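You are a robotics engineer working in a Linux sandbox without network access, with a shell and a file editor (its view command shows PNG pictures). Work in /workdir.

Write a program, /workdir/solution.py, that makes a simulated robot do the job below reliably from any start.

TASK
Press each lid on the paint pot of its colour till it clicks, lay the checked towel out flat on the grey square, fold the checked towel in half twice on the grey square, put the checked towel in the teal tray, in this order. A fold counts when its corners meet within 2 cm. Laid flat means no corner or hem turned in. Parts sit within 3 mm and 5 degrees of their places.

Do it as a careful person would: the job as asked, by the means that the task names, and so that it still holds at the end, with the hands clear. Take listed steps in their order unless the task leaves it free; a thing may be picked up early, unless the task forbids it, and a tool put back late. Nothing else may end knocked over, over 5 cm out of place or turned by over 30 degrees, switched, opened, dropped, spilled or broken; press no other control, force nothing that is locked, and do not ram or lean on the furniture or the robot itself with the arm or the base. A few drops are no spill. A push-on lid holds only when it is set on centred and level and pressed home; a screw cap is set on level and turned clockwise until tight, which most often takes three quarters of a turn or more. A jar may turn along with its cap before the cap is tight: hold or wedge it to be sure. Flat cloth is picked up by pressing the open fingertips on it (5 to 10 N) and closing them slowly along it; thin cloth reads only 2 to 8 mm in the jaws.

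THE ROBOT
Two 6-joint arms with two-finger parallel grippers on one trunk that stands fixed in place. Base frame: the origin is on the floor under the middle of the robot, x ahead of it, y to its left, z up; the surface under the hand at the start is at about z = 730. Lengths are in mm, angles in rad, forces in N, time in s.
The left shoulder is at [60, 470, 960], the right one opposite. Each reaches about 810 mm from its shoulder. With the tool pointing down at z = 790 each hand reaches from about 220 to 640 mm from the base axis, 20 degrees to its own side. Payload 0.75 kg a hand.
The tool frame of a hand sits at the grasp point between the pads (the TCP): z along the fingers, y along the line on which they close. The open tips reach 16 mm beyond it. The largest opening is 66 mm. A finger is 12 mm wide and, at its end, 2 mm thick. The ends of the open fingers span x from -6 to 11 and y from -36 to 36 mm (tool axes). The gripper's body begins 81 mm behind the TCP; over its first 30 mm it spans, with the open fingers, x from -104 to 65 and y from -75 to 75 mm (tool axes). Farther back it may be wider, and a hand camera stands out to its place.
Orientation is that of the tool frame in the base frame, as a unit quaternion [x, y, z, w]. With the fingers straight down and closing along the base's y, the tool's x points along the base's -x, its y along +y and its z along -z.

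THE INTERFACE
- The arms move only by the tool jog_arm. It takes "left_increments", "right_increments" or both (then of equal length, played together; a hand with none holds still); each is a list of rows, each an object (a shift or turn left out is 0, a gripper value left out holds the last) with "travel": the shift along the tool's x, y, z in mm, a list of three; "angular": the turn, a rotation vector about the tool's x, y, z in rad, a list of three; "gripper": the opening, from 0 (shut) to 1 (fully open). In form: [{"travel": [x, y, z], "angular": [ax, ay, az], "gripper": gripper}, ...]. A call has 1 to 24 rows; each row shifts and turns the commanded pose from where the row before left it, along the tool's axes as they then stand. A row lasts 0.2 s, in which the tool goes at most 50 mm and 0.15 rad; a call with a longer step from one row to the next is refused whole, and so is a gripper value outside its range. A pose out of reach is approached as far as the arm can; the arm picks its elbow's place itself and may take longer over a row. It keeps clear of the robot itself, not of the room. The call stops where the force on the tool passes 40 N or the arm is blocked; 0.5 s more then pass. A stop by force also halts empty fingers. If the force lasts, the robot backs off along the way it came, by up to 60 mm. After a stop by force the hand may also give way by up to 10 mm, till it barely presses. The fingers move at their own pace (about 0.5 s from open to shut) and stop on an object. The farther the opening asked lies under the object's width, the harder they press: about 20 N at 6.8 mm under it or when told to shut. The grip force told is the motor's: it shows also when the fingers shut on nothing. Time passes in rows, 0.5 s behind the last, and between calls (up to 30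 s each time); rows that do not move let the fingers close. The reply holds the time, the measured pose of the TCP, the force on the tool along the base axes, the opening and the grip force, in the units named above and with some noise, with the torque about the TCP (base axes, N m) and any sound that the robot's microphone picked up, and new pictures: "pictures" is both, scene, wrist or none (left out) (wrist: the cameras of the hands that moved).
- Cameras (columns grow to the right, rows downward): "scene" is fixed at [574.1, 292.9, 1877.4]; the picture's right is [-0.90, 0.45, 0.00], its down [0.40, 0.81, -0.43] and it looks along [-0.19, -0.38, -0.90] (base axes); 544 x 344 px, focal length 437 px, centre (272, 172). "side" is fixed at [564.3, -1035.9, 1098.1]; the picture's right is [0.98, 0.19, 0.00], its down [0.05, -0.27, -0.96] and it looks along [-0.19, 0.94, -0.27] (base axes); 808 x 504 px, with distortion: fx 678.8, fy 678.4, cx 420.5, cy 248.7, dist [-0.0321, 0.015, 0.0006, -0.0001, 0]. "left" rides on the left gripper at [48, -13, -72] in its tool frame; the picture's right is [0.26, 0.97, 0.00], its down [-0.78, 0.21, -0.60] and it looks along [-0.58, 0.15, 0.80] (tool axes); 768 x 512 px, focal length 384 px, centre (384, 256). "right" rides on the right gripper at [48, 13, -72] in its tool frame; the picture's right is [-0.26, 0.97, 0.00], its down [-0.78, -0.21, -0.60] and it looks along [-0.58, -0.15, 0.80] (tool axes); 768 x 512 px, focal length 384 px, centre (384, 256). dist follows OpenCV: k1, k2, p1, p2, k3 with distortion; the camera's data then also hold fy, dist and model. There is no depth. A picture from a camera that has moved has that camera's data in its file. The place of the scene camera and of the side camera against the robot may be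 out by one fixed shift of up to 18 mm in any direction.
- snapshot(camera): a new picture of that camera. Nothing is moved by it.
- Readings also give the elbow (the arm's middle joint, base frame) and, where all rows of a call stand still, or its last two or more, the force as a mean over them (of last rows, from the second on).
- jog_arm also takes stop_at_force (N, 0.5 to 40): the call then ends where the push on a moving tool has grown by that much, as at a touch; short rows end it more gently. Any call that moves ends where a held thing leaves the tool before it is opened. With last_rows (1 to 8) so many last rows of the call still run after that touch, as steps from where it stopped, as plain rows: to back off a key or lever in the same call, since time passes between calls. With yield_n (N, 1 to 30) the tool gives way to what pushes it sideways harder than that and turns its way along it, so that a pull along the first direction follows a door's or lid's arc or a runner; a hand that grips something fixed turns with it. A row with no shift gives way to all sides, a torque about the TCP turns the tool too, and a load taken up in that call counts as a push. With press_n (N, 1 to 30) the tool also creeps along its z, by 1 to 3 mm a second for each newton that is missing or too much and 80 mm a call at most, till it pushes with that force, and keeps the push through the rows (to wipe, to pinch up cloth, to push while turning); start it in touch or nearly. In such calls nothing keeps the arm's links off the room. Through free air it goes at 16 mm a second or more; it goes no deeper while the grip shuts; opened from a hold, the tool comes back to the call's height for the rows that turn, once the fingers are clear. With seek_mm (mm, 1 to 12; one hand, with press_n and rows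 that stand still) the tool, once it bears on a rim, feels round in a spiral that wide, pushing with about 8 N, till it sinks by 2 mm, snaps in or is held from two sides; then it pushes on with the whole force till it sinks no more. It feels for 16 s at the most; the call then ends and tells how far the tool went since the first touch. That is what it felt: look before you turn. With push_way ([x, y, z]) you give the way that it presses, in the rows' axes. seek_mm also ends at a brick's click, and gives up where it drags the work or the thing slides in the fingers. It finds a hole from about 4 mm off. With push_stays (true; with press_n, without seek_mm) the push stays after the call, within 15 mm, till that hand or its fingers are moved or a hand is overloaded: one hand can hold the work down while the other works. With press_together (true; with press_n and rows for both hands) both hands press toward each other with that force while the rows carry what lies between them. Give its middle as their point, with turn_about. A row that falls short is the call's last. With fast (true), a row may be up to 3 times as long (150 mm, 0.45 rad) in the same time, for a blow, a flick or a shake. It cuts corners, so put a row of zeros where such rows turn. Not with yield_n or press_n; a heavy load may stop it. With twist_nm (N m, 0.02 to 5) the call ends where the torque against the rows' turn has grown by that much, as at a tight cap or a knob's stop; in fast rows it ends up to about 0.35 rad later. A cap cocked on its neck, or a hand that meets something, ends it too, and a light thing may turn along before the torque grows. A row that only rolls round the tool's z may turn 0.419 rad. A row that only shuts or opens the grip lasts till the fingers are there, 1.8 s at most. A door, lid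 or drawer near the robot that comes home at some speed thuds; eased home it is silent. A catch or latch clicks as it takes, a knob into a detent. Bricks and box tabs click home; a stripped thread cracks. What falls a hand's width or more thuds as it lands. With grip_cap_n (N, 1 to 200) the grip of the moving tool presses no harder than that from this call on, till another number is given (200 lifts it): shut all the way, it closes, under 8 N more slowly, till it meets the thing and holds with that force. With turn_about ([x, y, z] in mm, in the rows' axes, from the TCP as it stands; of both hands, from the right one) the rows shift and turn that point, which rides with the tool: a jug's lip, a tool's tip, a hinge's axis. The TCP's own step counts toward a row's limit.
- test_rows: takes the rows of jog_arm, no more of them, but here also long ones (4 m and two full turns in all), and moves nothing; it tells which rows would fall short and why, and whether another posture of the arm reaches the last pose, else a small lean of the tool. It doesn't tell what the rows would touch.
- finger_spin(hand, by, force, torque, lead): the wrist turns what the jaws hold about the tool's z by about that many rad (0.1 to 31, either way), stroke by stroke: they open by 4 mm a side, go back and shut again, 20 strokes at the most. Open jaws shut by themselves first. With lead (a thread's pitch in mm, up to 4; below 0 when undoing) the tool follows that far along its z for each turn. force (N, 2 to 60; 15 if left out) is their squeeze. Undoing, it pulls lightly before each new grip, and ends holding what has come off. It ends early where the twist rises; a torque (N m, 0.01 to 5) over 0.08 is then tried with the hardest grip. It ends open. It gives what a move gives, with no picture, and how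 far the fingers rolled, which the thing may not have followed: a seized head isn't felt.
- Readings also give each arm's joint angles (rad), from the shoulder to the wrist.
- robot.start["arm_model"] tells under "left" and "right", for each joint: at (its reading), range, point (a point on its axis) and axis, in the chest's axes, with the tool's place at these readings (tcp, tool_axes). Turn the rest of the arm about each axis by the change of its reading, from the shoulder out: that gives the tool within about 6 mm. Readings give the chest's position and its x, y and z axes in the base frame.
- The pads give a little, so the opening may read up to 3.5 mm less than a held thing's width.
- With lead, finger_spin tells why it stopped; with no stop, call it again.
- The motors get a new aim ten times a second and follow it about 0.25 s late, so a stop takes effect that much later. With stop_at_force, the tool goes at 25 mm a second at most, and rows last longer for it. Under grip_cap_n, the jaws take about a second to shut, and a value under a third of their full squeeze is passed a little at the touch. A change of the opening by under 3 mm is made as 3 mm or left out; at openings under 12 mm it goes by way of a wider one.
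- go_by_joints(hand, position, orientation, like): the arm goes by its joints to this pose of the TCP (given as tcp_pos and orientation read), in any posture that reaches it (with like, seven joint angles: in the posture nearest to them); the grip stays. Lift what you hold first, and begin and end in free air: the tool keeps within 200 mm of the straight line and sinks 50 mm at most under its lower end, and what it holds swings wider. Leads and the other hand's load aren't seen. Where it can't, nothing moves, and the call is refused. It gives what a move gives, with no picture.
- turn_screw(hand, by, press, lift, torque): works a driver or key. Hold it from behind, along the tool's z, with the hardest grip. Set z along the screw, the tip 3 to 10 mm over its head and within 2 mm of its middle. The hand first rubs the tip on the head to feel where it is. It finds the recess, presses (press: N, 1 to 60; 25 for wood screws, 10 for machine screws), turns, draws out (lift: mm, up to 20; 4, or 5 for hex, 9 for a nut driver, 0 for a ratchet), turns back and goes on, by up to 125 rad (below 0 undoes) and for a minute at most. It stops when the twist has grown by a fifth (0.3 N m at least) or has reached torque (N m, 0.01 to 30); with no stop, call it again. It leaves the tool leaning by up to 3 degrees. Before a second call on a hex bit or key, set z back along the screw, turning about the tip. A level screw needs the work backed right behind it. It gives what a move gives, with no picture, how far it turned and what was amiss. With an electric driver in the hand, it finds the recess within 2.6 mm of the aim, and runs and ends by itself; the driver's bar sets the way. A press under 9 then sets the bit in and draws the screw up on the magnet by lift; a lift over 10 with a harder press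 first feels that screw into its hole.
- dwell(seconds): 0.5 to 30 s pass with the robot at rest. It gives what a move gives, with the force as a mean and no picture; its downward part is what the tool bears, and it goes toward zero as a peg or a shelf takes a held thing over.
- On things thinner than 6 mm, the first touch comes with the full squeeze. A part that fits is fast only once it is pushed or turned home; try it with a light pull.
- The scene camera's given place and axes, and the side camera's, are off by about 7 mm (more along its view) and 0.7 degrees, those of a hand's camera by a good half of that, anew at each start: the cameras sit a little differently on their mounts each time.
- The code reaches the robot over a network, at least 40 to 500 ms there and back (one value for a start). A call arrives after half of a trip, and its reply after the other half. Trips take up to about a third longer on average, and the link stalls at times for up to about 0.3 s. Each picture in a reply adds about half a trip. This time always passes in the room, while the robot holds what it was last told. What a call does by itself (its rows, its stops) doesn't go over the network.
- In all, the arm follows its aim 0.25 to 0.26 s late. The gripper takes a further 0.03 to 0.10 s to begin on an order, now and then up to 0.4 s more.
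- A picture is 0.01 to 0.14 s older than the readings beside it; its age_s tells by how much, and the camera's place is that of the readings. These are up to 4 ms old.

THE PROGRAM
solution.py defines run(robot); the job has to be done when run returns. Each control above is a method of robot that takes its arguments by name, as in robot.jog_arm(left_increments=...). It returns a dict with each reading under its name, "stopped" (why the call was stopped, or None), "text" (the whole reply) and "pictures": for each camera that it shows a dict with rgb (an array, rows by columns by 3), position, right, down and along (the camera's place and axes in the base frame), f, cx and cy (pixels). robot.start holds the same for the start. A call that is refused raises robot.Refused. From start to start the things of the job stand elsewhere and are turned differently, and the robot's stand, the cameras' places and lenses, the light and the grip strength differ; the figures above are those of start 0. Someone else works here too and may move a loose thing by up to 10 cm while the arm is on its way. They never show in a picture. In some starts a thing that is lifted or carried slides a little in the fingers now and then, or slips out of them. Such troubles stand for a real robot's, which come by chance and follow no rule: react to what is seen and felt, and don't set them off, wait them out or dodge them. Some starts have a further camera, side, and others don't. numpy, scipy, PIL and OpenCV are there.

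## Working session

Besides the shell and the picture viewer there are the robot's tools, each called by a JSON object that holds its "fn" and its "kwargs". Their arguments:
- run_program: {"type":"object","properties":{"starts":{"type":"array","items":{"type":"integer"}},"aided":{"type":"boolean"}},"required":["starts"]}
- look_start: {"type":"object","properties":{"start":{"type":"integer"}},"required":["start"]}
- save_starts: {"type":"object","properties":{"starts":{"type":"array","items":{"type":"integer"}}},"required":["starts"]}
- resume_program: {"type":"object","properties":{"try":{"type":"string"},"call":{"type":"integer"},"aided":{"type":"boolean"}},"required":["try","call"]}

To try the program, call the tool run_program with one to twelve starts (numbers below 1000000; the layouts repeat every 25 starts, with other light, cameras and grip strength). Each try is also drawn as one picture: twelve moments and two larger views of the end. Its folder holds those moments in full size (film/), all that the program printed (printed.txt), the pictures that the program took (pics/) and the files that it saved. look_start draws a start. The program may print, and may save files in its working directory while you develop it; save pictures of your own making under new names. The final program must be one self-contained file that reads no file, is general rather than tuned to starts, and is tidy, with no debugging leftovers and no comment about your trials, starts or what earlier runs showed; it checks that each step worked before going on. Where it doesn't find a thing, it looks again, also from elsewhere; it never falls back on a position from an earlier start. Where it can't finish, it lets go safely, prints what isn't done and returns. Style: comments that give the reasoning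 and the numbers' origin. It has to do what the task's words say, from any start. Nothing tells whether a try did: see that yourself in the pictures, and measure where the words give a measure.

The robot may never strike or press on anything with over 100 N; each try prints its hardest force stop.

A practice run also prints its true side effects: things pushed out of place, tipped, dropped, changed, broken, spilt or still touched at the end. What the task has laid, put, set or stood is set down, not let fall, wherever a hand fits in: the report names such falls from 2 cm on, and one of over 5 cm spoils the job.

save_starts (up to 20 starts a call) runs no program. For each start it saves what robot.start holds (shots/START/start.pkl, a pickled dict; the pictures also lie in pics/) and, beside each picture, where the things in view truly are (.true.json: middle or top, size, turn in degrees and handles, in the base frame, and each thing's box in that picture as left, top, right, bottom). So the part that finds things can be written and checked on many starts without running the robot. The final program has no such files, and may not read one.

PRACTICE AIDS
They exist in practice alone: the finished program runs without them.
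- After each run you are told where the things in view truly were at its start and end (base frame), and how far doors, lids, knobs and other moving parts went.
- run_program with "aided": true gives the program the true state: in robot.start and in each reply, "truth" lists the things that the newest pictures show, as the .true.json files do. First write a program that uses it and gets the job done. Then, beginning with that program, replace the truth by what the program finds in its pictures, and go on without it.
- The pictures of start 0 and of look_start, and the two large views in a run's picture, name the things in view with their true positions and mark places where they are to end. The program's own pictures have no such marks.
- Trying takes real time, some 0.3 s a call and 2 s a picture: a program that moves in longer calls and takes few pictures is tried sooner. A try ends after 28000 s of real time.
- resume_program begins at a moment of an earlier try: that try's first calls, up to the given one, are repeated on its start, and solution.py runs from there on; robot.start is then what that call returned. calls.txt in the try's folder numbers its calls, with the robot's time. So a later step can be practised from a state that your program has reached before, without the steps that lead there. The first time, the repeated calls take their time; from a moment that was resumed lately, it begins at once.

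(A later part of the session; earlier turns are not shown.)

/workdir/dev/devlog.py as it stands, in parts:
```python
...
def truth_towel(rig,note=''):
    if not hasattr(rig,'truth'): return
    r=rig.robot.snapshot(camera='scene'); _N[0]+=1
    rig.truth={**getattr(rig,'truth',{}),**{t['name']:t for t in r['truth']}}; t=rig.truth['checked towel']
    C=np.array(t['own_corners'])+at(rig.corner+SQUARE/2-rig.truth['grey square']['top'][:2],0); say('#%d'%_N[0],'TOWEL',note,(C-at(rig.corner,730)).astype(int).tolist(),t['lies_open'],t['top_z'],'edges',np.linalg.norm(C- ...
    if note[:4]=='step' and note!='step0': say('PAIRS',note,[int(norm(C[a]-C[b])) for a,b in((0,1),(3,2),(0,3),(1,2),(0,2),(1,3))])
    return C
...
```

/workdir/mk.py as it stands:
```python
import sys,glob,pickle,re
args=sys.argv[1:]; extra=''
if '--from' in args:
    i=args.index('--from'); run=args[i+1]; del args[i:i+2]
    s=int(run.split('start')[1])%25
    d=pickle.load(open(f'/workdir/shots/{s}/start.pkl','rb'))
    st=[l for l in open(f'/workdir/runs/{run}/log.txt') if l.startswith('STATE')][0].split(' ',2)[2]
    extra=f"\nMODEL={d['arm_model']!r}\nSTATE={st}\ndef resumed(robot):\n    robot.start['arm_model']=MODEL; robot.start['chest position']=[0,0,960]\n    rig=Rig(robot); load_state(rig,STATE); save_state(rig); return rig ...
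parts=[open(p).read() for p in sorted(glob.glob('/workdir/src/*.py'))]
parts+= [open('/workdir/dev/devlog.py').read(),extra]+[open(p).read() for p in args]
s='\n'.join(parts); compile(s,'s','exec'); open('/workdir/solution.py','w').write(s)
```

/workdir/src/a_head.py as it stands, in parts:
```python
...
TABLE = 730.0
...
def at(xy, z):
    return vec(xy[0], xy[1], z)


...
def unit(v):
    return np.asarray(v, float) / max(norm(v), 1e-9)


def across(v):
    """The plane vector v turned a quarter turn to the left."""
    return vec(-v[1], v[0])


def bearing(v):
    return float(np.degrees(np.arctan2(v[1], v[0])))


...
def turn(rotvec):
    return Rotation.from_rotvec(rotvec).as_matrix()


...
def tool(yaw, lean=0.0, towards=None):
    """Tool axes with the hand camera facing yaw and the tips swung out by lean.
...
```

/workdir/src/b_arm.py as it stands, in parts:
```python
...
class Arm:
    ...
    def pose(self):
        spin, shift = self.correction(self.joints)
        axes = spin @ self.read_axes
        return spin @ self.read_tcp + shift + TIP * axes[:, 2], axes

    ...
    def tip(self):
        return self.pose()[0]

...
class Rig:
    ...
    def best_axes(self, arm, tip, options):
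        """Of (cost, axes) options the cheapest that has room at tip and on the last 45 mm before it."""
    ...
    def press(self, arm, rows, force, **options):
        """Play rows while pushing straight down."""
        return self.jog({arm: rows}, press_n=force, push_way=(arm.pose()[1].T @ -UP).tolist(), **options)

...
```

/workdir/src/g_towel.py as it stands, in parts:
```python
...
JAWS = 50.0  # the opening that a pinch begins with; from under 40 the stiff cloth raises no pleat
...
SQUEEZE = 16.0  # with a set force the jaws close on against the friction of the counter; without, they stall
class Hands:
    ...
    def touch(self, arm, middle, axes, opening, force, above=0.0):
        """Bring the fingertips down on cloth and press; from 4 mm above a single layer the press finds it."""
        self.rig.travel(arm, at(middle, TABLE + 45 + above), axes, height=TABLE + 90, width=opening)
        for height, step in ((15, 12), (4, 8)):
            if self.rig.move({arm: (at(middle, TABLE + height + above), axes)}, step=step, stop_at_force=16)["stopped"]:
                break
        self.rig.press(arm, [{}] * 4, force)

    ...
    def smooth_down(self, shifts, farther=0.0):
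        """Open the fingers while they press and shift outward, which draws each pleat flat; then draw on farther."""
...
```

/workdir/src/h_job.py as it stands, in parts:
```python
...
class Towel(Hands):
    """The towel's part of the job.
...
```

```bash
cd /workdir; python3 seq.py 075 | cut -c1-900; cat seq.py
```

```text
075_start100 
  t59 #27 a0.29 h0: T L7.8 ->0.29 
  t103 #50 a0.29 h0: T L2.5 T R2.8 taut409 EARS #931 [(325,T,0)] [] Th L3.4 taut328 LAYnear b10 f30 ->0.39 
  t232 #125 a0.37 h0: C L2.5 T R2.2 taut437 EARS #1711 [(312,C,0)] [] Ch L2.5 taut328 LAYnear b10 f30 ->0.4 
  t365 #204 a0.4 h0: C L2.5 T R4.5 taut335 EARS #2451 [(327,T,0)] [(135,1)] C L0.0 C L0.0 C L2.2 [STOP the arm was blocked (hand] #2740 [] [(99,1)] ->0.39 
  t492 #283 a0.38 h0: C L2.8 T R14.0 taut434 EARS #3261 [(349,C,0),(350,T,0)] [(190,1)] C L2.5 #3420 [(336,C,0),(338,T,0)] [] Ch L2.5 taut317 LAYnear b10 f30 ->0.8 
  t638 #373 a0.82 h1: Ch L2.2 Th R0.0 Th R3.1 taut324 LAYnear b10 f30 ->0.85 UNFINISHED time cap step3 [231,226,385,391,477,422]
075_start102 
  t54 #23 a0.26 h0: T L5.2 ->0.35 
  t95 #45 a0.35 h0: T L2.5 T R3.2 taut382 EARS #901 [(311,T,0)] [] Th L3.5 taut305 LAYnear b20 f30 ->0.38 
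  t235 #123 a0.37 h0: C L2.8 T R2.5 taut432 EARS #1651 [(329,C,0)] [] Ch L2.5 taut326 LAYnear b20 f30 ->0.5 
  t371 #199 a0.5 h0: C L2.5 T R4.5 taut315 EARS #2391 [(373,C,0)] [] Ch L2.5 taut388 LAYnear b20 f30 ->0.48 
  t506 #276 a0.46 h0: C L2.2 C R2.5 taut445 EARS #3191 [(355,C,1)] [(186,0)] Ch L2.5 taut348 LAYnear b10 f30 ->0.82 
  t641 #353 a0.82 h1: Ch L2.5 Ch R2.5 taut358 LAYfar b10 f30 ->0.94 
  t719 #397 a0.95 h1: Ch L2.2 Ch R2.2 taut350 LAYnear b20 f30 ->0.84 UNFINISHED time cap step3 [217,224,393,383,460,432]
075_start103 
  t51 #23 a0.23 h0: C L4.1 ->0.33 
  t92 #46 a0.33 h0: T L2.3 C R2.7 taut447 EARS #891 [(328,C,1)] [] Ch L2.3 taut336 LAYnear b10 f30 ->0.98 
  t222 #124 a0.99 h2: DRAG ->0.98 
  t243 #137 FOLD L2.3 R2.2 step1 [29,6,394,392,391,395] L2.3 step2 [30,30,41,33,11,56] [STOP the force on the tool pas] R12.2 step3 [31,31,41,33,11,58] 
  t365 #212 a0.27 h0: C L4.9 ->0.22 
  t403 #234 a0.21 h0: T L3.4 ->0.43 
  t451 #260 a0.43 h0: C L2.7 T R2.9 taut438 EARS #3021 [(323,C,1)] [] Ch L2.5 taut327 LAYnear b20 f30 ->0.89 
  t582 #337 a0.89 h1: NEAR ->0.92 
  t604 #350 a0.92 h1: NEAR ->0.93 
  t625 #363 a0.92 h1: Ch L2.5 Ch R2.3 taut330 LAYfar b10 f0 ->0.9 
  t698 #404 a0.9 h1: Ch L2.5 Ch R2.5 taut342 LAYnear b20 f30 ->0.98 UNFINISHED time cap step3 [262,269,383,388,480,455]
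075_start105 
  t69 #27 a0.27 h0: T L4.6 ->0.32 
  t118 #49 a0.3 h0: T L3.2 T R2.9 taut435 EARS #931 [(333,C,0)] [(184,0)] Ch L2.4 taut326 LAYnear b20 f30 ->0.66 
  t276 #127 a0.66 h0: C L2.7 ->0.47 
  t327 #152 a0.48 h0: C L2.9 T R2.8 taut436 EARS #1971 [(316,C,1)] [(223,0)] Ch L2.4 taut309 LAYnear b20 f30 ->0.76 
  t484 #231 a0.77 h1: Ch L2.5 Ch R2.2 taut350 LAYfar b10 f30 ->0.98 
  t572 #274 a0.98 h2: PULL 9/-4 ->0.99 
  t617 #294 FOLD L2.2 R2.2 step1 [9,12,394,392,400,386] L2.9 step2 [144,11,41,190,49,184] 
  t715 #344 a0.29 h0: T L9.9 ->0.17 UNFINISHED time cap step3 [67,71,63,32,37,98]
075_start107 
  t54 #23 a0.24 h0: T L5.5 ->0.34 
  t93 #43 a0.36 h0: T L2.6 T R2.6 taut431 EARS #841 [(321,C,1)] [] Ch L2.3 taut321 LAYnear b20 f30 ->0.85 
  t228 #120 a0.84 h1: Ch L2.6 Ch R2.6 taut330 LAYfar b10 f30 ->0.81 [STOP the arm was blocked; the ] 
  t309 #163 a0.82 h0: C L0.0 C L2.6 C R2.6 taut438 EARS ->0.48 UNFINISHED the towel is not to be seen step3 [190,271,276,333,146,347]
075_start108 
  t53 #23 a0.33 h0: T L5.8 ->0.3 
  t92 #45 a0.29 h0: T L2.4 C R2.4 taut393 EARS #901 [(299,C,1)] [] Ch L2.4 taut339 LAYnear b20 f30 ->0.39 
  t233 #124 a0.37 h0: C L2.7 ->0.42 
  t281 #149 a0.42 h0: C L2.7 T R3.4 taut420 EARS #1911 [(304,C,0)] [] Ch L2.4 taut301 LAYnear b10 f30 ->0.86 
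  t413 #223 a0.85 h1: Ch L2.4 Ch R2.4 taut344 LAYfar b10 f10 ->0.91 
  t490 #266 a0.9 h1: Ch L2.4 Ch R2.4 taut338 LAYnear b20 f30 ->0.95 
  t562 #308 a0.96 h2: PULL 18/-5 ->0.99 
  t601 #328 a0.99 h2: DRAG ->0.98 
  t629 #343 FOLD L2.4 R2.7 step1 [9,22,396,394,403,387] L3.4 step2 [23,23,22,20,21,5] 
  t716 #393 a0.26 h0: T L2.4 ->0.24 UNFINISHED time cap step3 [132,232,66,118,196,138]
075_start112 
  t63 #27 a0.28 h0: T L4.3 ->0.3 
  t100 #49 a0.29 h0: T L2.5 T R3.1 taut380 EARS #901 [(420,C,0)] [] Ch L2.5 taut427 LAYnear b20 f0 ->0.37 
  t235 #130 a0.35 h0: C L2.5 C R2.5 taut447 EARS #1741 [(323,C,0)] [] Ch L2.8 taut340 LAYnear b10 f0 ->0.48 
  t370 #208 a0.49 h0: C L2.8 ->0.34 
  t416 #233 a0.35 h0: T L2.5 C R2.8 taut411 EARS #2751 [(426,C,0)] [] Ch L2.5 taut446 LAYnear b10 f0 ->0.45 
  t552 #317 a0.43 h0: C L0.0 C L2.8 C R2.5 taut425 EARS #3671 [(328,C,0)] [] Ch L2.5 taut323 LAYnear b20 f0 ->0.37 
  t696 #399 a0.36 h0: T L2.8 ->0.36 UNFINISHED time cap step3 [100,59,369,232,331,269]
075_start114 UNFINISHED the left hand's camera does not make out the squa step3 [69,166,103,246,262,84]
075_start117 
  t58 #23 a0.32 h0: T L8.7 ->0.34 
  t101 #45 a0.32 h0: C L3.3 ->0.34 
  t150 #70 a0.33 h0: C L3.0 ->0.42 
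  t208 #97 a0.41 h0: C L2.7 T R2.4 taut452 EARS #1391 [(354,C,0)] [] Ch L2.4 taut360 LAYnear b10 f30 ->0.46 
  t357 #176 a0.46 h0: C L2.7 ->0.27 
  t405 #201 a0.27 h0: T L4.2 ->0.35 
  t455 #226 a0.35 h0: C L0.0 T L4.2 ->0.36 
  t519 #257 a0.39 h0: C L4.5 T R5.4 taut376 EARS #2981 [] [] ->0.45 
  t617 #309 a0.47 h0: C L2.4 T R3.3 taut438 EARS #3501 [(324,C,0)] [(174,1)] C L2.4 #3660 [(321,C,0)] [] Ch L2.7 taut329 LAYnear b10 f30 ->0.82 UNFINISHED time cap step3 [272,240,280,378,469,344]
075_start119 
  t55 #25 a0.29 h0: T L3.0 ->0.33 
  t92 #47 a0.32 h0: C L3.0 ->0.41 
  t139 #72 a0.41 h0: C L3.0 C R2.7 taut445 EARS #1141 [(329,C,0)] [(225,1)] C L0.0 C L2.7 #1380 [(328,C,0)] [] Ch L2.7 taut328 LAYnear b10 f0 ->0.67 
  t309 #173 a0.67 h0: C L2.7 C R2.3 taut443 EARS #2161 [] [] ->0.57 
  t402 #229 a0.57 h1: NEAR ->0.6 
  t425 #242 a0.61 h1: Th L2.7 Ch R2.3 taut346 LAYnear b20 f0 ->0.76 
  t500 #285 a0.76 h2: NEAR ->0.75 
  t526 #300 a0.76 h2: Ch L2.7 Ch R2.7 taut341 LAYfar b10 f0 ->0.78 
  t600 #342 a0.78 h2: PULL 53/24 ->0.81 
  t634 #362 a0.82 h2: PULL 42/21 ->0.93 
  t668 #382 a0.94 h2: PULL 23/-4 ->0.94 
  t707 #404 a0.93 h2: PULL 19/7 ->0.99 
  t740 #424 FOLD 
  t761 #436 FOLD L2.3 R2.3 step1 [11,10,393,398,398,393] L4.2 step2 [8,9,2,10,11,7] R8.4 step3 [7,14,9,19,24,7] ALLDONE 901.2 step3 [7,14,9,19,24,7]
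075_start123 
  t53 #23 a0.25 h0: T L3.8 ->0.29 
  t90 #45 a0.28 h0: T L2.7 C R2.5 taut442 EARS #881 [(332,C,0)] [(193,0)] Ch L2.3 taut340 LAYnear b10 f0 ->0.45 
  t227 #123 a0.44 h0: C L2.5 ->0.37 
  t272 #148 a0.38 h0: C L2.5 C R2.9 taut453 EARS #1901 [(321,C,1)] [(219,1)] Ch L2.1 taut328 LAYnear b20 f0 ->0.89 
  t404 #225 a0.91 h1: NEAR ->0.8 
  t427 #238 a0.81 h1: Ch L2.5 Ch R2.7 taut337 LAYfar b20 f0 ->0.72 
  t503 #280 a0.69 h0: C L2.5 C R0.0 C R2.1 taut440 EARS #3321 [(324,C,0)] [] Ch L2.3 taut327 LAYnear b10 f0 ->0.41 
  t648 #366 a0.4 h0: T L2.9 ->0.48 
  t695 #388 a0.49 h0: C L2.5 C R2.3 taut436 EARS #4321 [(323,T,0)] [] Th L1.9 taut326 LAYnear b10 f0 ->0.41 UNFINISHED time cap step3 [208,172,244,367,254,432]
075_start124 
  t72 #31 a0.22 h0: T L0.0 T L0.0 T L3.6 ->0.34 
  t161 #69 a0.33 h0: C L0.0 T L2.1 ->0.38 
  t228 #102 a0.38 h0: C L2.3 ->0.36 
  t267 #121 a0.35 h0: C L4.4 ->0.31 
  t314 #146 a0.32 h0: T L3.4 C R2.1 taut397 EARS #1901 [(366,C,1)] [] Ch L2.3 taut350 LAYnear b20 f30 ->0.91 
  t465 #226 a0.92 h1: Ch L2.3 Ch R2.6 taut340 LAYfar b20 f0 ->0.79 
  t541 #268 a0.8 h0: C L2.6 C R2.9 taut443 EARS #3101 [(330,C,0)] [] Ch L2.6 taut323 LAYnear b10 f30 ->0.53 
  t680 #342 a0.53 h0: C L2.6 ->0.39 UNFINISHED time cap step3 [67,99,363,200,266,298]
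import sys,glob,re
# compact story of each start of a run
for d in sorted(glob.glob(f'/workdir/runs/{sys.argv[1]}_start*')):
    if len(sys.argv)>2 and d.split('start')[1] not in sys.argv[2].split(','): continue
    out=[]; t=0; n=0
    for l in open(d+'/log.txt'):
        m=re.search(r't=(\d+)/',l)
        if m: t=m.group(1)
        w=l.split()
        if not w: continue
        if w[0]=='OUTLINE': n=w[1]
        if w[0]=='HEMS': out.append(f'\n  t{t} #{n} a{w[1]} h{w[2]}:')
        if w[0]=='TIP': out.append(('C' if 'Corner' in l else 'T')+('h' if 'hem' in l else ''))
        if w[0]=='PINCH': out.append(f'{w[1][0].upper()}{w[-2]}')
        if w[0]=='TAUT': out.append('taut'+w[1])
        if w[0]=='EARS': out.append('EARS')
        if w[0]=='EAR': out.append(f'#{n}'+l[4:].strip().replace('True','1').replace('False','0').replace("'Corner'",'C').replace("'Tip'",'T').replace(', ',','))
        if w[0]=='LAY': out.append('LAY'+('near' if w[1]=='True' else 'far')+' b%s f%s'%(w[-3],w[-1]))
        if w[0]=='PULL': out.append('PULL %.0f/%.0f'%(float(w[-3]),float(w[-1])))
        if w[0] in('DRAG','NEAR','UNFINISHED','ALLDONE'): out.append(l.strip()[:60])
        if w[0]=='HALFWAY': out.append(f'\n  t{t} #{n} FOLD')
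        if w[0]=='PAIRS': out.append(l[6:].strip().replace(', ',','))
        if 'STOP' in l and 'left the tool' not in l and 'touch' not in l: out.append('[STOP %s]'%l.split('STOP')[1].strip()[:25])
        if ' TOWEL ' in l and w[2] in('step0',): out.append('->'+l.split(']]')[1].split()[0])
    print(d.split('/')[-1],' '.join(out))
```

```bash
cd /workdir; cat src/e_lids.py; cat tmp/mock.py; cat lib.py
```

```text
# ---------------------------------------------------------------- putting the lids on

SEATED = RIM_Z + 4.5  # the top of a lid that is home
LENS = vec(48, 0, -88)  # the hand camera from the fingertips, in tool axes
# Where the right hand looks for lids and pots: x and y from the square's corner, height, yaw.
LOOKOUTS = [(230, -230, 300, -80), (230, -370, 300, -80), (120, -300, 280, 0), (280, -300, 280, 0),
            (230, -80, 300, -80), (280, -100, 280, 0), (100, -330, 200, -40), (280, -400, 200, 60)]


class Lids:
    """The right hand puts the four lids on."""

    def __init__(self, rig, towel):
        self.rig, self.arm, self.towel = rig, rig.right, towel
        self.area = rig.corner + (-25, -490), rig.corner + (WALL, 30)  # the counter right of the square
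        self.lids, self.pots, self.closed = {}, {}, []
        self.source = None  # the hand's pose where it took the lid that it holds

    def run(self):
        for colour in PAINTS:
            for _ in range(6):
                if self.fetch(colour) and self.set_on(colour):
                    break
                self.let_go()
            else:
                raise Unfinished("the %s lid is not on its pot" % colour)
            self.closed.append(colour)

    def look(self):
        view = self.rig.look(self.arm)
        self.pots.update(find_pots(view, self.area))
        return view

    def survey(self, colour):
        """Look around until this colour's lid and pot are both known."""
        for x, y, height, yaw in LOOKOUTS:
            if colour in self.lids and colour in self.pots:
                break
            self.rig.travel(self.arm, *self.arm.reaching(at(self.rig.corner + (x, y), TABLE + height), yaw))
            view = self.look()
            for other in PAINTS:
                top = None if other in self.closed else find_lid(view, other, self.area, self.pots.get(other))
                if top is not None:
                    self.lids[other] = top
        say('survey', self.lids, self.pots)
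        return colour in self.lids and colour in self.pots

    def grasp_axes(self, top, pot, clutter=lambda yaw: 0.0):
        """The most upright hand that has room at a lid and reaches its pot; both tips stay level."""
        tip, options = at(top, TABLE + 4), []
        needed = self.arm.lean_for(pot, stretch=EASY_STRETCH)
        for off in range(-165, 166, 15):
            yaw = self.arm.bearing(top) + off
            for lean in range(-35, 36, 7):
                hull = tip + HULL @ tool(yaw, lean).T
                bumps = sum(norm(point[:2] - other[:2]) < 40 for point in hull[hull[:, 2] < SEATED + 8]
                            for other in self.pots.values())
                cost = abs(off) / 15 + 2 * abs(lean) + 4 * max(0, needed - abs(lean)) + clutter(yaw) + 100 * bumps
                options.append((cost, tool(yaw, lean)))
        return self.rig.best_axes(self.arm, tip, options)

    def surroundings(self, view, colour, top):
        """A cost for each yaw of what lies where the fingers would come down, and whether the towel is in the way."""
        cells = view.cells(top - 70, top + 70, 1.0, TABLE + 5)
        rgb, seen = view.sample(view.rgb, cells), view.sample(view.free, cells) > 0.99
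        own = view.sample(paint_strength(view, colour), cells) > 0.3
        own = ndimage.binary_dilation(own & (np.linalg.norm(cells - top, axis=2) < 30), iterations=4)
        things = (hue_chroma(rgb, view.white)[1] > 0.14) & seen & ~own
        cloth = ndimage.binary_opening(stripes_in(rgb, view.white) & seen & ~own, iterations=2)
        things[0, 0] = cloth[0, 0] = True  # so that a distance is defined on a bare counter too
        # White cloth reaches up to 20 mm past the last stripe.
        to_things, to_cloth = ndimage.distance_transform_edt(~things), ndimage.distance_transform_edt(~cloth) - 20

        def gap(distance, yaw):
            return min(distance[tuple((70 + side * 26 * across(heading(yaw))).astype(int))] for side in (-1, 1))

        def clutter(yaw):
            return 4 * max(0.0, 20 - min(gap(to_things, yaw), gap(to_cloth, yaw)))

        face = top + np.concatenate([radius * circle(24) for radius in (7, 11, 14)])
        hidden = np.mean(view.sample(paint_strength(view, colour), face) < 0.6) > 0.06
        return clutter, hidden or max(gap(to_cloth, yaw) for yaw in range(0, 180, 15)) < 5

    def fetch(self, colour):
        """Pick a lid up, looking once more from just above it: things get moved."""
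        rig, arm = self.rig, self.arm
        if not self.survey(colour):
            self.towel.take_to_square()  # it may hide the lid
            return False
        top = self.lids.pop(colour)
        axes = self.grasp_axes(top, self.pots[colour])
        for attempt in range(3):
            rig.travel(arm, at(top, TABLE + 4) - 48 * axes[:, 2], axes, width=50)
            view = self.look()
            found = find_lid(view, colour, (top[:2] - 120, top[:2] + 120), self.pots[colour])
            say('lid', colour, top, found)
            if found is None:
                return False
            moved, top = norm(found - top), found
            if moved > 15:
                axes = self.grasp_axes(top, self.pots[colour])
                continue
            clutter, covered = self.surroundings(view, colour, top)
            if covered and self.towel.take_to_square():
                return False
            better = self.grasp_axes(top, self.pots[colour], clutter)
            if attempt == 2 or norm(rotvec(axes.T @ better)) < 0.1:
                break
            axes = better
        else:
            return False
        grasp = at(top, TABLE + 3.5 + 6 * abs(axes[2, 0]))  # a leaning tip's corner lies lower
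        for back in (20, 9, 0):
            if rig.move({arm: (grasp - back * axes[:, 2], axes)}, step=10, stop_at_force=14)["stopped"]:
                return False
        rig.grip([arm], 0, grip_cap_n=200)
        tip, axes = arm.pose()
        # The lid's top centre and its upward axis, in tool axes; the jaws centre it along y.
        self.held, self.held_up = axes.T @ (top - tip) * (1, 0, 1), axes.T @ UP
        self.source = tip, axes
        return self.holding()

    def holding(self):
        return abs(self.arm.width - 2 * LID_RADIUS + 1) < 2.5 and self.arm.squeeze > 5

    def let_go(self):
        """After a failure: a lid still in the fingers goes back where it lay."""
        rig, arm = self.rig, self.arm
        if self.source is not None and self.holding():
            tip, axes = self.source
            rig.travel(arm, tip - 45 * axes[:, 2], axes)
            rig.move({arm: (tip, axes)}, step=8, stop_at_force=10)
        rig.grip([arm], 50)

    def above_pot(self, colour):
        """Take the lid to where its pot shows past it; gives the rim's centre and the hand's axes, or None."""
        rig, arm = self.rig, self.arm
        for _ in range(4):
            pot = self.pots.pop(colour)
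            options = []
            for off in range(-165, 166, 15):  # turned about the upright only, the lid stays level
                axes = turn(UP * np.radians(arm.bearing(pot) + off + 90 - bearing(self.source[1][:2, 1])))
                axes = axes @ self.source[1]
                options.append((abs(off) / 15, axes @ turn(np.cross(self.held_up, axes.T @ UP))))
            axes = rig.best_axes(arm, at(pot, SEATED - 7), options)
            # The pot goes on the camera's line of sight that passes just outside the held lid.
            lens, sight = axes @ LENS, axes @ (vec(14, 0, 40) - LENS)
            tip = pot - lens + sight * (40 + lens[2]) / sight[2]
            rig.travel(arm, tip, axes, height=SEATED + 40, step=35)
            view = self.look()
            if not self.holding():
                self.pots.setdefault(colour, pot)
                return None
            if colour in self.pots and norm(self.pots[colour] - pot) < 12:
                # A lid may have slid in the fingers on the way.
                level = np.array([np.cross(view.hand_axes[:, 1], view.hand_axes @ self.held_up)])
                top, share = fit_lid(view, colour, view.tip + view.hand_axes @ self.held,
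                                     view.hand_axes @ self.held_up, level)
                say('pot', pot, self.pots[colour], 'held', self.held, view.hand_axes.T @ (top - view.tip), share)
                if share > 0.25:
                    self.held = view.hand_axes.T @ (top - view.tip)
                return self.pots[colour], axes
            if colour not in self.pots:  # the pots have been moved: search for them with an empty hand
                self.pots.clear()
                return None
        return None

    def set_on(self, colour):
        """Lower the lid over the rim, press till it clicks, let go and look."""
        rig, arm = self.rig, self.arm
        snaps = rig.snaps
        for _ in range(3):
            found = self.above_pot(colour)
            if found is None:
                return False
            pot, axes = found
            home = at(pot, SEATED) - axes @ self.held
            rig.move({arm: (home + 26 * UP, axes)}, step=10)
            for height in (17, 11, 8):  # the lid's edge meets the rim 6 mm over home
                rig.move({arm: (home + height * UP + at(arm.tip - home, 0) * 0.3, axes)}, step=6)
            rig.move({arm: (home - 6 * UP + at(arm.tip - home, 0) * 0.3, axes)}, step=2.5, stop_at_force=6)
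            say('touch', arm.tip - home)
            if abs(arm.tip[2] - home[2]) < 3.5 or rig.snaps > snaps:
                break
        else:
            return False  # it kept landing on the rim
        self.press(snaps, (7, 12, 17))
        rig.move({arm: (arm.tip + 2 * UP, axes)})
        rig.grip([arm], 46)
        for attempt in range(3):
            rig.move({arm: (at(pot, SEATED) - 42 * axes[:, 2], axes)}, step=20, width=46)
            view = self.look()
            top, share = fit_lid(view, colour, at(pot, SEATED))
            say('on pot', top - pot, share, rig.snaps - snaps)
            if colour in find_pots(view, (pot[:2] - 30, pot[:2] + 30)) or share < 0.5 or norm((top - pot)[:2]) > 12:
                return False
            if rig.snaps > snaps:
                return True
            if attempt < 2:  # it slid in the fingers before it clicked: press on its top
                rig.move({arm: (top + 12 * UP, axes)}, step=10, width=10)
                rig.move({arm: (top - 10 * UP, axes)}, step=3, stop_at_force=5)
                self.press(snaps, (10, 16, 22, 28))
        return False

    def press(self, snaps, forces):
        """Press by steps, since a large step overshoots, and no harder than the click needs."""
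        for force in forces:
            if self.rig.snaps == snaps:
                self.rig.press(self.arm, [{}] * 6, force)

"""Dry run of the towel moves on an ideal arm, with stored outlines."""
import sys,os; sys.path.insert(0,'/workdir'); os.chdir('/workdir')
import lib
from lib import *
import re,traceback
lib.truth_towel=lambda *a:None; lib.debug=lambda *a:None; lib.VARIANT=lambda:10
class Fake:
    class Refused(Exception): pass
    def __init__(s,st): s.start=st; s.state=dict(st); s.arms={n:Arm(n,st) for n in('left','right')}; s.t=0; s.short=[]
    def jog_arm(s,**k):
        for n,a in s.arms.items():
            rows=k.get(n+'_increments')
            if not rows: continue
            assert len(rows)<=24
            p=np.array(s.state[n+'_tcp_pos'],float); R=Rotation.from_quat(s.state[n+'_orientation']).as_matrix()
            for r in rows:
                assert norm(r.get('travel',[0]))<=50 and norm(r.get('angular',[0]))<=.15
                p=p+R@np.array(r.get('travel',[0,0,0])); R=R@turn(r.get('angular',[0,0,0]))
                if 'gripper' in r: assert 0<=r['gripper']<=1; s.state[n+'_gripper_width']=max(2.5,66*r['gripper'])
            if 'press_n' in k: p[2]=731-16*R[2,2]
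            j=a.inverse(p,R)
            if j is None: print('   !! unreachable',n,p,sys._getframe(3).f_code.co_name)
            else: s.state[n+'_joint angles']=np.insert(j,2,0)
            s.state[n+'_tcp_pos']=p; s.state[n+'_orientation']=Rotation.from_matrix(R).as_quat(); nr=len(rows)
        s.t+=0.2*nr+0.8
        s.state['right_ft_force']=[0,max(0,norm(np.array(s.state['left_tcp_pos'])-s.state['right_tcp_pos'])-getattr(s,'taut',999)),0]
        return {**s.state,'text':'','stopped':None,'time_s':s.t}
def setup(name):
    e=IDX[name]; s=int(re.search(r's(\d+):',name).group(1)); r=Fake(start(s%25)); rig=Rig(r); rig.corner=e['corner']; tw=Towel(rig); tw.tray=Tray(*e['tray']); o=load_outline(e)
    rig.look=lambda arm:None
    def outline(arm,point,yaw=0.0,distance=470,most=4): tw.view_of(arm,point,distance,yaw); return o
    tw.outline=outline; tw.find_tray=lambda:None
    for a in(rig.left,rig.right): tw.park(a)
    return r,rig,tw,o
IDX=pickle.load(open('tmp/idx74.pkl','rb'))
if __name__=='__main__':
  for name in sys.argv[2:]:
    name='074'+name; print('==',name); r,rig,tw,o=setup(name); r.taut=335
    try:
        if sys.argv[1]=='ear':
            tips=sorted(o.handles(),key=lambda t:t.point[1]); A,B=tips[0],tips[-1]; way=unit(B.point-A.point)
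            for arm,p,w in((rig.right,A.point+35*way,bearing(way)),(rig.left,B.point-35*way,bearing(-way))):
                tw.twist[arm]=0; rig.move({arm:tw.held(arm,at(p,739),w)},width=0)
            tw.smooth_down({rig.left:15*way}); ok=tw.take_ear(); print('take_ear',ok)
            if ok and name.endswith('8'): tw.lay_by_hem(True)
        else: getattr(tw,sys.argv[1])(o)
        tw.let_go(); print('t',r.t)
    except Exception: traceback.print_exc()
import glob,pickle,os,numpy as np,cv2
for _p in sorted(glob.glob('/workdir/src/*.py')): exec(compile(open(_p).read(),_p,'exec'))
np.set_printoptions(precision=1,suppress=True,linewidth=220)
say=print
def trace(*a): pass
from mont import mont
from truth import truth
def start(s): return pickle.load(open(f'/workdir/shots/{s}/start.pkl','rb'))
def loadview(f):
    d=pickle.load(open(f,'rb'));rgb=cv2.imdecode(d['png'],1)[...,::-1].copy()
    v=View(dict(rgb=rgb,f=383.7,cx=384,cy=256,position=d['position'],right=d['axes'][:,0],down=d['axes'][:,1],along=d['axes'][:,2]))
    v.free=np.unpackbits(d['free']).reshape(rgb.shape[:2])>0
    for k in('tip','hand_axes','width','reading','corner','truth'): setattr(v,k,d[k])
    return v
exec(open('/workdir/dev/show.py').read())

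def outlines(run,key=None,nth=0):
    """(name, Outline) for each outline of a run, or the nth after each log line with key."""
    import re
    for d in sorted(glob.glob(f'/workdir/runs/{run}*')):
        if not os.path.exists(d+'/log.txt'): continue
        vs={int(re.search(r'v(\d+)_',f).group(1)):f for f in glob.glob(d+'/v*.pkl')}; looks=[]; want=-1 if key else 0
        for l in open(d+'/log.txt'):
            if key and re.search(key,l): want=nth
            if l.startswith('STATE'): corner=np.array(eval(l.split(' ',2)[2])['corner'])
            if l.startswith('TRAY'): n=[float(x) for x in re.findall(r'-?\d+\.?\d*',l)]; tray=Tray(corner+n[:2],heading(n[2]))
            if '/look ' in l:
                n=int(l.split()[0][1:]); looks=looks+[n] if 'view_of' in l else []
            if l.startswith('OUTLINE'):
                if want==0:
                    views=[loadview(vs[n]) for n in looks if n in vs]
                    if views: o=Outline(views,views[0].corner,tray); o.corner=views[0].corner; yield d[14:]+':'+l.split()[1],o
                if key: want-=1
                looks=[]
def sheet(ims,cols,f='/workdir/tmp/m.png',scale=1):
    ims=[cv2.resize(i,None,fx=scale,fy=scale,interpolation=cv2.INTER_AREA) for i in ims]; rows=[]
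    for k in range(0,len(ims),cols):
        h=max(i.shape[0] for i in ims[k:k+cols]); rows.append(np.hstack([np.pad(i,((0,h-i.shape[0]),(0,4),(0,0))) for i in ims[k:k+cols]]))
    w=max(r.shape[1] for r in rows); cv2.imwrite(f,np.vstack([np.pad(r,((0,2),(0,w-r.shape[1]),(0,0))) for r in rows]))

def at_hems(run,pick=None):
    """(name, Outline, line) for the outline before each HEMS line."""
    import re
    for d in sorted(glob.glob(f'/workdir/runs/{run}*')):
        vs={int(re.search(r'v(\d+)_',f).group(1)):f for f in glob.glob(d+'/v*.pkl')}; looks=[]
        for l in open(d+'/log.txt'):
            if l.startswith('STATE'): corner=np.array(eval(l.split(' ',2)[2])['corner'])
            if l.startswith('TRAY'): n=[float(x) for x in re.findall(r'-?\d+\.?\d*',l)]; tray=Tray(corner+n[:2],heading(n[2]))
            if '/look ' in l:
                n=int(l.split()[0][1:]); looks=looks+[n] if 'view_of' in l else []
            if l.startswith('OUTLINE'): last,looks=looks,[]; name=d[14:].replace('_start','s')+':'+l.split()[1]
            if l.startswith('HEMS') and (pick is None or pick(name,l)):
                views=[loadview(vs[n]) for n in last if n in vs]; o=Outline(views,corner,tray); o.corner=corner; o.tray=tray; yield name,o,l

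def load_outline(e):
    vs=[loadview(f) for f in e['files']]; o=Outline(vs,e['corner'],Tray(*e['tray'])); o.views=vs; o.corner=e['corner']; o.C=e['C']; return o
def cached(f):
    for n,d in pickle.load(open(f,'rb')).items():
        o=Outline.__new__(Outline); o.__dict__=d; yield n,o
def draw_checks(o,name='',truth=True):
    ch=Checks(o); img=cv2.resize(o.img[...,::-1],None,fx=2,fy=2); px=lambda p:tuple(((np.asarray(p)[:2]-o.low)/CELL*2+0.5)[::-1].astype(int).tolist())
    for p,ls in zip(ch.points,ch.links):
        for q in ls: cv2.line(img,px(p),px(q),(120,60,0),1)
    for c in ch.corners:
        cv2.polylines(img,[np.array([px(p) for p in [c.point,*c.hem]])],False,(0,200,0),4); cv2.circle(img,px(c.point),8,(255,0,0),-1); cv2.putText(img,'%.0f'%c.error,px(c.point+35*c.inward),0,1.1,(255,0,0),3)
    for a,b in ch.whole_hems(): cv2.line(img,px(a.point+20*a.inward),px(b.point+20*b.inward),(255,0,255),3)
    if truth and o.C is not None:
        for k,c in enumerate(o.C): cv2.putText(img,str(k),(px(c)[0]-8,px(c)[1]+8),0,0.9,(0,255,255),2)
    cv2.putText(img,name,(3,22),0,0.9,(0,255,255),2); return img
```

```bash
cd /workdir; sed -n '130,175p' runs/075_start103/calls.txt | cut -c1-150; awk '/^#13[6-9] |^#1[45][0-9] |HALFWAY|PINCH|SHAPE/' runs/075_start103/log.txt | sed -n '1,45p' | cut -c1-220; grep -n "pinch_along" runs/075_start{105,108,119}/log.txt | cut -c1-200 | grep " r "
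```

```text
130 231.6 s jog_arm
131 233.1 s jog_arm
132 233.1 s snapshot
133 236.8 s jog_arm
134 237.5 s jog_arm
135 239.1 s jog_arm
136 239.8 s jog_arm
137 242.1 s jog_arm
138 242.8 s jog_arm
139 246.6 s jog_arm
140 248.4 s jog_arm
141 249.4 s jog_arm
142 250.7 s jog_arm
143 254.3 s jog_arm
144 255.3 s jog_arm
145 259.1 s jog_arm
146 260.3 s jog_arm
147 261.3 s jog_arm
148 262.7 s jog_arm
149 266.2 s jog_arm
150 267.2 s jog_arm
151 269.0 s jog_arm
152 269.0 s snapshot
153 272.0 s jog_arm
154 274.7 s jog_arm
155 277.4 s jog_arm
156 278.4 s jog_arm
157 279.3 s jog_arm
158 280.7 s jog_arm
159 280.8 s snapshot
160 283.8 s jog_arm
161 287.3 s jog_arm
162 288.1 s jog_arm
163 289.6 s jog_arm
164 290.4 s jog_arm
165 293.7 s jog_arm
166 295.4 s jog_arm
167 296.4 s jog_arm
168 297.8 s jog_arm
169 299.5 s jog_arm
170 300.6 s jog_arm
171 302.2 s jog_arm
172 304.2 s jog_arm
173 305.9 s jog_arm
174 307.5 s jog_arm
175 308.5 s jog_arm
PINCH left [ 57.7 -65.5] twist 0 4.1 17.1
PINCH left [144.9 194.3] twist 0 2.3 16.2
PINCH right [55.6 80.2] twist 0 2.7 16.9
PINCH left [186.8 306.6] twist 0 2.3 16.5
SHAPE [275. 395.] off [ 1.6 -1.6 -4.7 -8.1] dent 5.6 wave 6.4 area 0.99 [ 17.5 -14. ] [300.9 401.2]
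SHAPE [275. 395.] off [ 1.6 -1.6 -4.7 -8.1] dent 5.6 wave 6.4 area 0.99 [ 17.5 -14. ] [300.9 401.2]
#136 outline/view_of/travel l t=242/724 [ 385.7   99.8 1067.4] roll -9.4 lean 14 F [-3  2 -2] w 66.1 0.0 
#137 outline/view_of/look l t=243/726 [ 387.2   98.6 1067.9] roll -9.5 lean 14 F [-4  4 -2] w 66.1 0.1 
SHAPE [275. 395.] off [  1.  -10.4   2.6  -3.7] dent 6.4 wave 3.9 area 0.99 [14.8 22. ] [296. 436.]
HALFWAY [np.float64(2.7613374194132336), np.float64(4.8534890421296435)]
#138 pinch/touch/travel l t=247/731 [378.7 407.1 774.7] roll 0.1 lean 1 F [1 0 2] w 50.0 0.0 
#139 <genexpr>/pinch/touch l t=248/735 [374.8 411.9 744.2] roll -0.2 lean 0 F [1 0 2] w 50.0 0.2 
#140 <genexpr>/pinch/touch l t=249/736 [373.7 411.8 733.3] roll -0.5 lean 0 F [-2  0  1] w 50.0 0.0 
#141 pinch/touch/press l t=251/740 [376.3 410.8 730.2] roll 0.1 lean 0 F [-6  3 19] w 50.4 1.5 
#142 <genexpr>/pinch/press l t=254/752 [378.4 410.4 730.1] roll 0.6 lean 1 F [-4  1 11] w 2.3 16.4 
#143 <genexpr>/pinch/caught l t=255/756 [376.7 410.1 744.2] roll -0.2 lean 0 F [-2  0 -3] w 2.3 16.1 
PINCH left [153.4 391.4] twist 0 2.3 16.1
#144 pinch/touch/travel r t=259/770 [387.   80.7 760.2] roll 0.9 lean 25 F [-2 -4  2] w 50.0 0.1 
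#145 <genexpr>/pinch/touch r t=260/774 [388.6  85.9 744.5] roll 0.2 lean 27 F [-2 -4  2] w 50.0 0.1 
#146 <genexpr>/pinch/touch r t=261/777 [389.4  87.6 737.1] roll -0.3 lean 28 F [1 1 2] w 50.0 0.1 
#147 pinch/touch/press r t=263/782 [389.3  89.3 735.2] roll -0.3 lean 28 F [-4 -8 10] w 50.0 0.5 
#148 <genexpr>/pinch/press r t=266/795 [390.4  93.9 735.7] roll -1.0 lean 29 F [-1  0 11] w 2.2 17.5 
#149 <genexpr>/pinch/caught r t=267/799 [389.3  88.5 742.4] roll 0.2 lean 26 F [-4 -6  2] w 2.2 17.0 
PINCH right [166.   69.8] twist 0 2.2 17.0
#150 fold_lengthwise/lift/shift l t=269/806 [376.4 409.3 865.9] roll -0.4 lean 0 F [ 1  0 -3] w 2.3 16.0 
#150 fold_lengthwise/lift/shift r t=269/806 [389.2  89.1 865.9] roll 0.6 lean 26 F [ 0  0 -2] w 2.2 16.9 
#151 TOWEL hanging [[152, 32, 2], [160, 29, 42], [155, 420, 17], [140, 420, 17]] 0.12 882.0 edges [ 40.9 391.8  15.  388.5]
#152 fold_lengthwise/carry/shift r t=272/820 [531.4  75.1 860.4] roll -26.0 lean 43 F [-4 -5  1] w 2.2 16.3 
#152 fold_lengthwise/carry/shift l t=272/820 [532.7 396.1 857.5] roll -0.7 lean 1 F [-5  0  0] w 2.3 16.2 
#153 fold_lengthwise/carry/shift r t=275/832 [402.5  75.2 812.3] roll -10.2 lean 19 F [-4 -7  0] w 2.2 16.9 
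#153 fold_lengthwise/carry/shift l t=275/832 [399.6 397.9 813.1] roll 0.2 lean 0 F [ 4 -1 -2] w 2.3 16.2 
#154 fold_lengthwise/carry/shift r t=277/845 [280.7  76.8 743.7] roll -0.4 lean 12 F [1 3 0] w 2.2 17.4 
#154 fold_lengthwise/carry/shift l t=277/845 [282.5 395.6 738.9] roll 0.4 lean 0 F [2 0 2] w 2.2 16.4 
#155 run/fold_lengthwise/grip l t=278/848 [281.2 395.7 738.7] roll 0.6 lean 1 F [1 0 1] w 14.2 0.0 
#155 run/fold_lengthwise/grip r t=278/848 [279.5  77.2 743.7] roll -0.5 lean 12 F [-1 -1  0] w 14.2 0.0 
#156 run/fold_lengthwise l t=279/852 [259.6 395.7 740.3] roll 0.8 lean 1 F [ 2 -1 -3] w 14.2 0.1 
#156 run/fold_lengthwise r t=279/852 [258.4  75.  741.6] roll -0.3 lean 12 F [ 3  6 -2] w 14.2 0.1 
#157 run/fold_lengthwise/withdraw r t=281/855 [258.2  76.7 811.1] roll -0.4 lean 12 F [ 1  0 -3] w 14.2 0.1 
#157 run/fold_lengthwise/withdraw l t=281/855 [258.7 394.7 811. ] roll 0.7 lean 1 F [-1  0 -3] w 14.2 0.1 
#158 TOWEL step1 [[183, 14, 3], [154, 13, 5], [174, 405, 14], [173, 408, 8]] 0.52 747.0 edges [ 29.1 392.6   6.8 394.2]
#159 find/park/travel r t=284/860 [ 292.3 -312.8  980.9] roll 1.1 lean 1 F [4 2 1] w 66.1 0.0 
SHAPE [137.5 395. ] off [-4.2 -4.   7.3  1. ] dent 7.5 wave 9.8 area 1.01 [42.5 10. ] [189.  413.5]
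PINCH left [106.3 368.3] twist 90 2.3 33.1
SHAPE [137.5 197.5] off [-1.6 11.5 17.5 -5.8] dent 10.9 wave 6.4 area 1.07 [52.7 16. ] [202.5 230.4]
PINCH right [171.3   6.8] twist -91 12.2 0.0
```

```bash
cd /workdir; cat > dev/e43.py <<'E'
def run(robot):
    rig=resumed(robot); tw=Towel(rig); arm=rig.right
    rig.truth={t['name']:t for t in robot.snapshot(camera='scene')['truth']}
    def corners():
        C=truth_towel(rig)[:,:2]; C=C[C[:,1].argsort()]; r=C[:2]; return r[r[:,0].argsort()],C[2:].mean(0)
    for force,roll in((8,0),(14,0),(8,1.5),(14,1.5),(8,-1.5),(14,-1.5),(20,0),(8,3),(8,-3)):
        r,l=corners(); way=unit(l-r.mean(0)); point=r.mean(0)+35*way; a=across(way)
        axes=rig.best_axes(arm,at(point,TABLE),[(abs(lean)+2*abs(t),tool(bearing(way)+t,lean)) for lean in range(-48,49,3) for t in range(-24,25,8)])
        axes=turn(at(way,0)*np.radians(roll))@axes
        tw.touch(arm,point,axes,JAWS,force); p0=arm.tip[:2]; r0=np.degrees(np.arcsin(arm.pose()[1][2,1]))
        rig.press(arm,[{"gripper":0.0},{},{}],force,grip_cap_n=SQUEEZE); p=arm.tip[:2]
        r2,_=corners()
        print('F',force,'roll',roll,'%.1f'%r0,'w',arm.width,'tip-aim %.1f %.1f'%((p0-point)@-a,(p-point)@-a),'corner shifts',(r2-r)@-a,'asym %.0f'%(2*(p-r2.mean(0))@-a),flush=True)
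        tw.twist[arm]=0; tw.smooth_down({arm:-6*way})
E
python3 mk.py dev/e43.py --from 075_start103
```

```text
(no output)
```

{"fn": "resume_program", "kwargs": {"try": "075_start103", "call": 138, "aided": true}}

```text
start 103: the program ran to its end; ended at 376 s after 91 calls; force stops 0; side effects: none; picture: runs/076_start103/film.png
truly, at the start (base frame, mm): four-pot paint set middle [448.0, -371.0, 750.0], turned -88.0 degrees; blue paint lid middle [410.0, -449.0, 735.0], turned -44.0 degrees; yellow paint lid middle [282.0, -402.0, 735.0], turned 35.0 degrees; purple paint lid middle [263.0, -271.0, 735.0], turned -177.0 degrees; orange paint lid middle [469.0, -273.0, 735.0], turned -80.0 degrees; checked towel middle [346.0, -118.0, 747.0], its own corners [[270.0, 24.0, 749.0], [266.0, -66.0, 731.0], [480.0, -183.0, 731.0], [465.0, -134.0, 733.0]], 24% lying open; grey square top [480.0, 295.0, 730.0], turned -90.0 degrees; towel tray top [622.0, -160.0, 734.0], turned -90.0 degrees; teal tray middle [622.0, -160.0, 742.0], turned -90.0 degrees
truly, at the end (base frame, mm): four-pot paint set middle [448.0, -371.0, 750.0], turned -88.0 degrees; blue paint lid middle [410.0, -449.0, 735.0], turned -44.0 degrees; yellow paint lid middle [282.0, -402.0, 735.0], turned 35.0 degrees; purple paint lid middle [263.0, -271.0, 735.0], turned -177.0 degrees; orange paint lid middle [469.0, -273.0, 735.0], turned -80.0 degrees; checked towel middle [394.0, 217.0, 732.0], its own corners [[286.0, 10.0, 733.0], [526.0, 35.0, 731.0], [512.0, 426.0, 731.0], [239.0, 391.0, 731.0]], 95% lying open; grey square top [480.0, 295.0, 730.0], turned -90.0 degrees; towel tray top [622.0, -160.0, 734.0], turned -90.0 degrees; teal tray middle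 [622.0, -160.0, 742.0], turned -90.0 degrees
truly, parts that move: second window handle turns from 0 (shut) to 90 (open) degrees: 0 at the start, 0 to 0 on the way, 0 at the end
F 8 roll 0 0.1 w 2.9 tip-aim 0.3 1.8 corner shifts [ 37.8 -19.1] asym -15
F 14 roll 0 -0.6 w 2.3 tip-aim 4.1 6.1 corner shifts [ 36.7 -18.1] asym -6
F 8 roll 1.5 0.5 w 2.3 tip-aim 3.5 5.8 corner shifts [ 25.7 -15.1] asym 1
F 14 roll 1.5 0.2 w 2.5 tip-aim 6.0 7.5 corner shifts [ 27.6 -14. ] asym 1
F 8 roll -1.5 -1.5 w 2.5 tip-aim 1.5 0.9 corner shifts [ 39.3 -17.2] asym -20
F 14 roll -1.5 -2.5 w 2.5 tip-aim 4.6 5.1 corner shifts [ 43.3 -11. ] asym -22
F 20 roll 0 -0.8 w 2.9 tip-aim 4.9 6.6 corner shifts [38.5 -8.9] asym -16
F 8 roll 3 3.0 w 2.2 tip-aim 1.2 4.2 corner shifts [ 17.2 -31.5] asym 23
F 8 roll -3 -3.5 w 2.5 tip-aim 3.1 4.5 corner shifts [ 37.3 -24.1] asym -4
```

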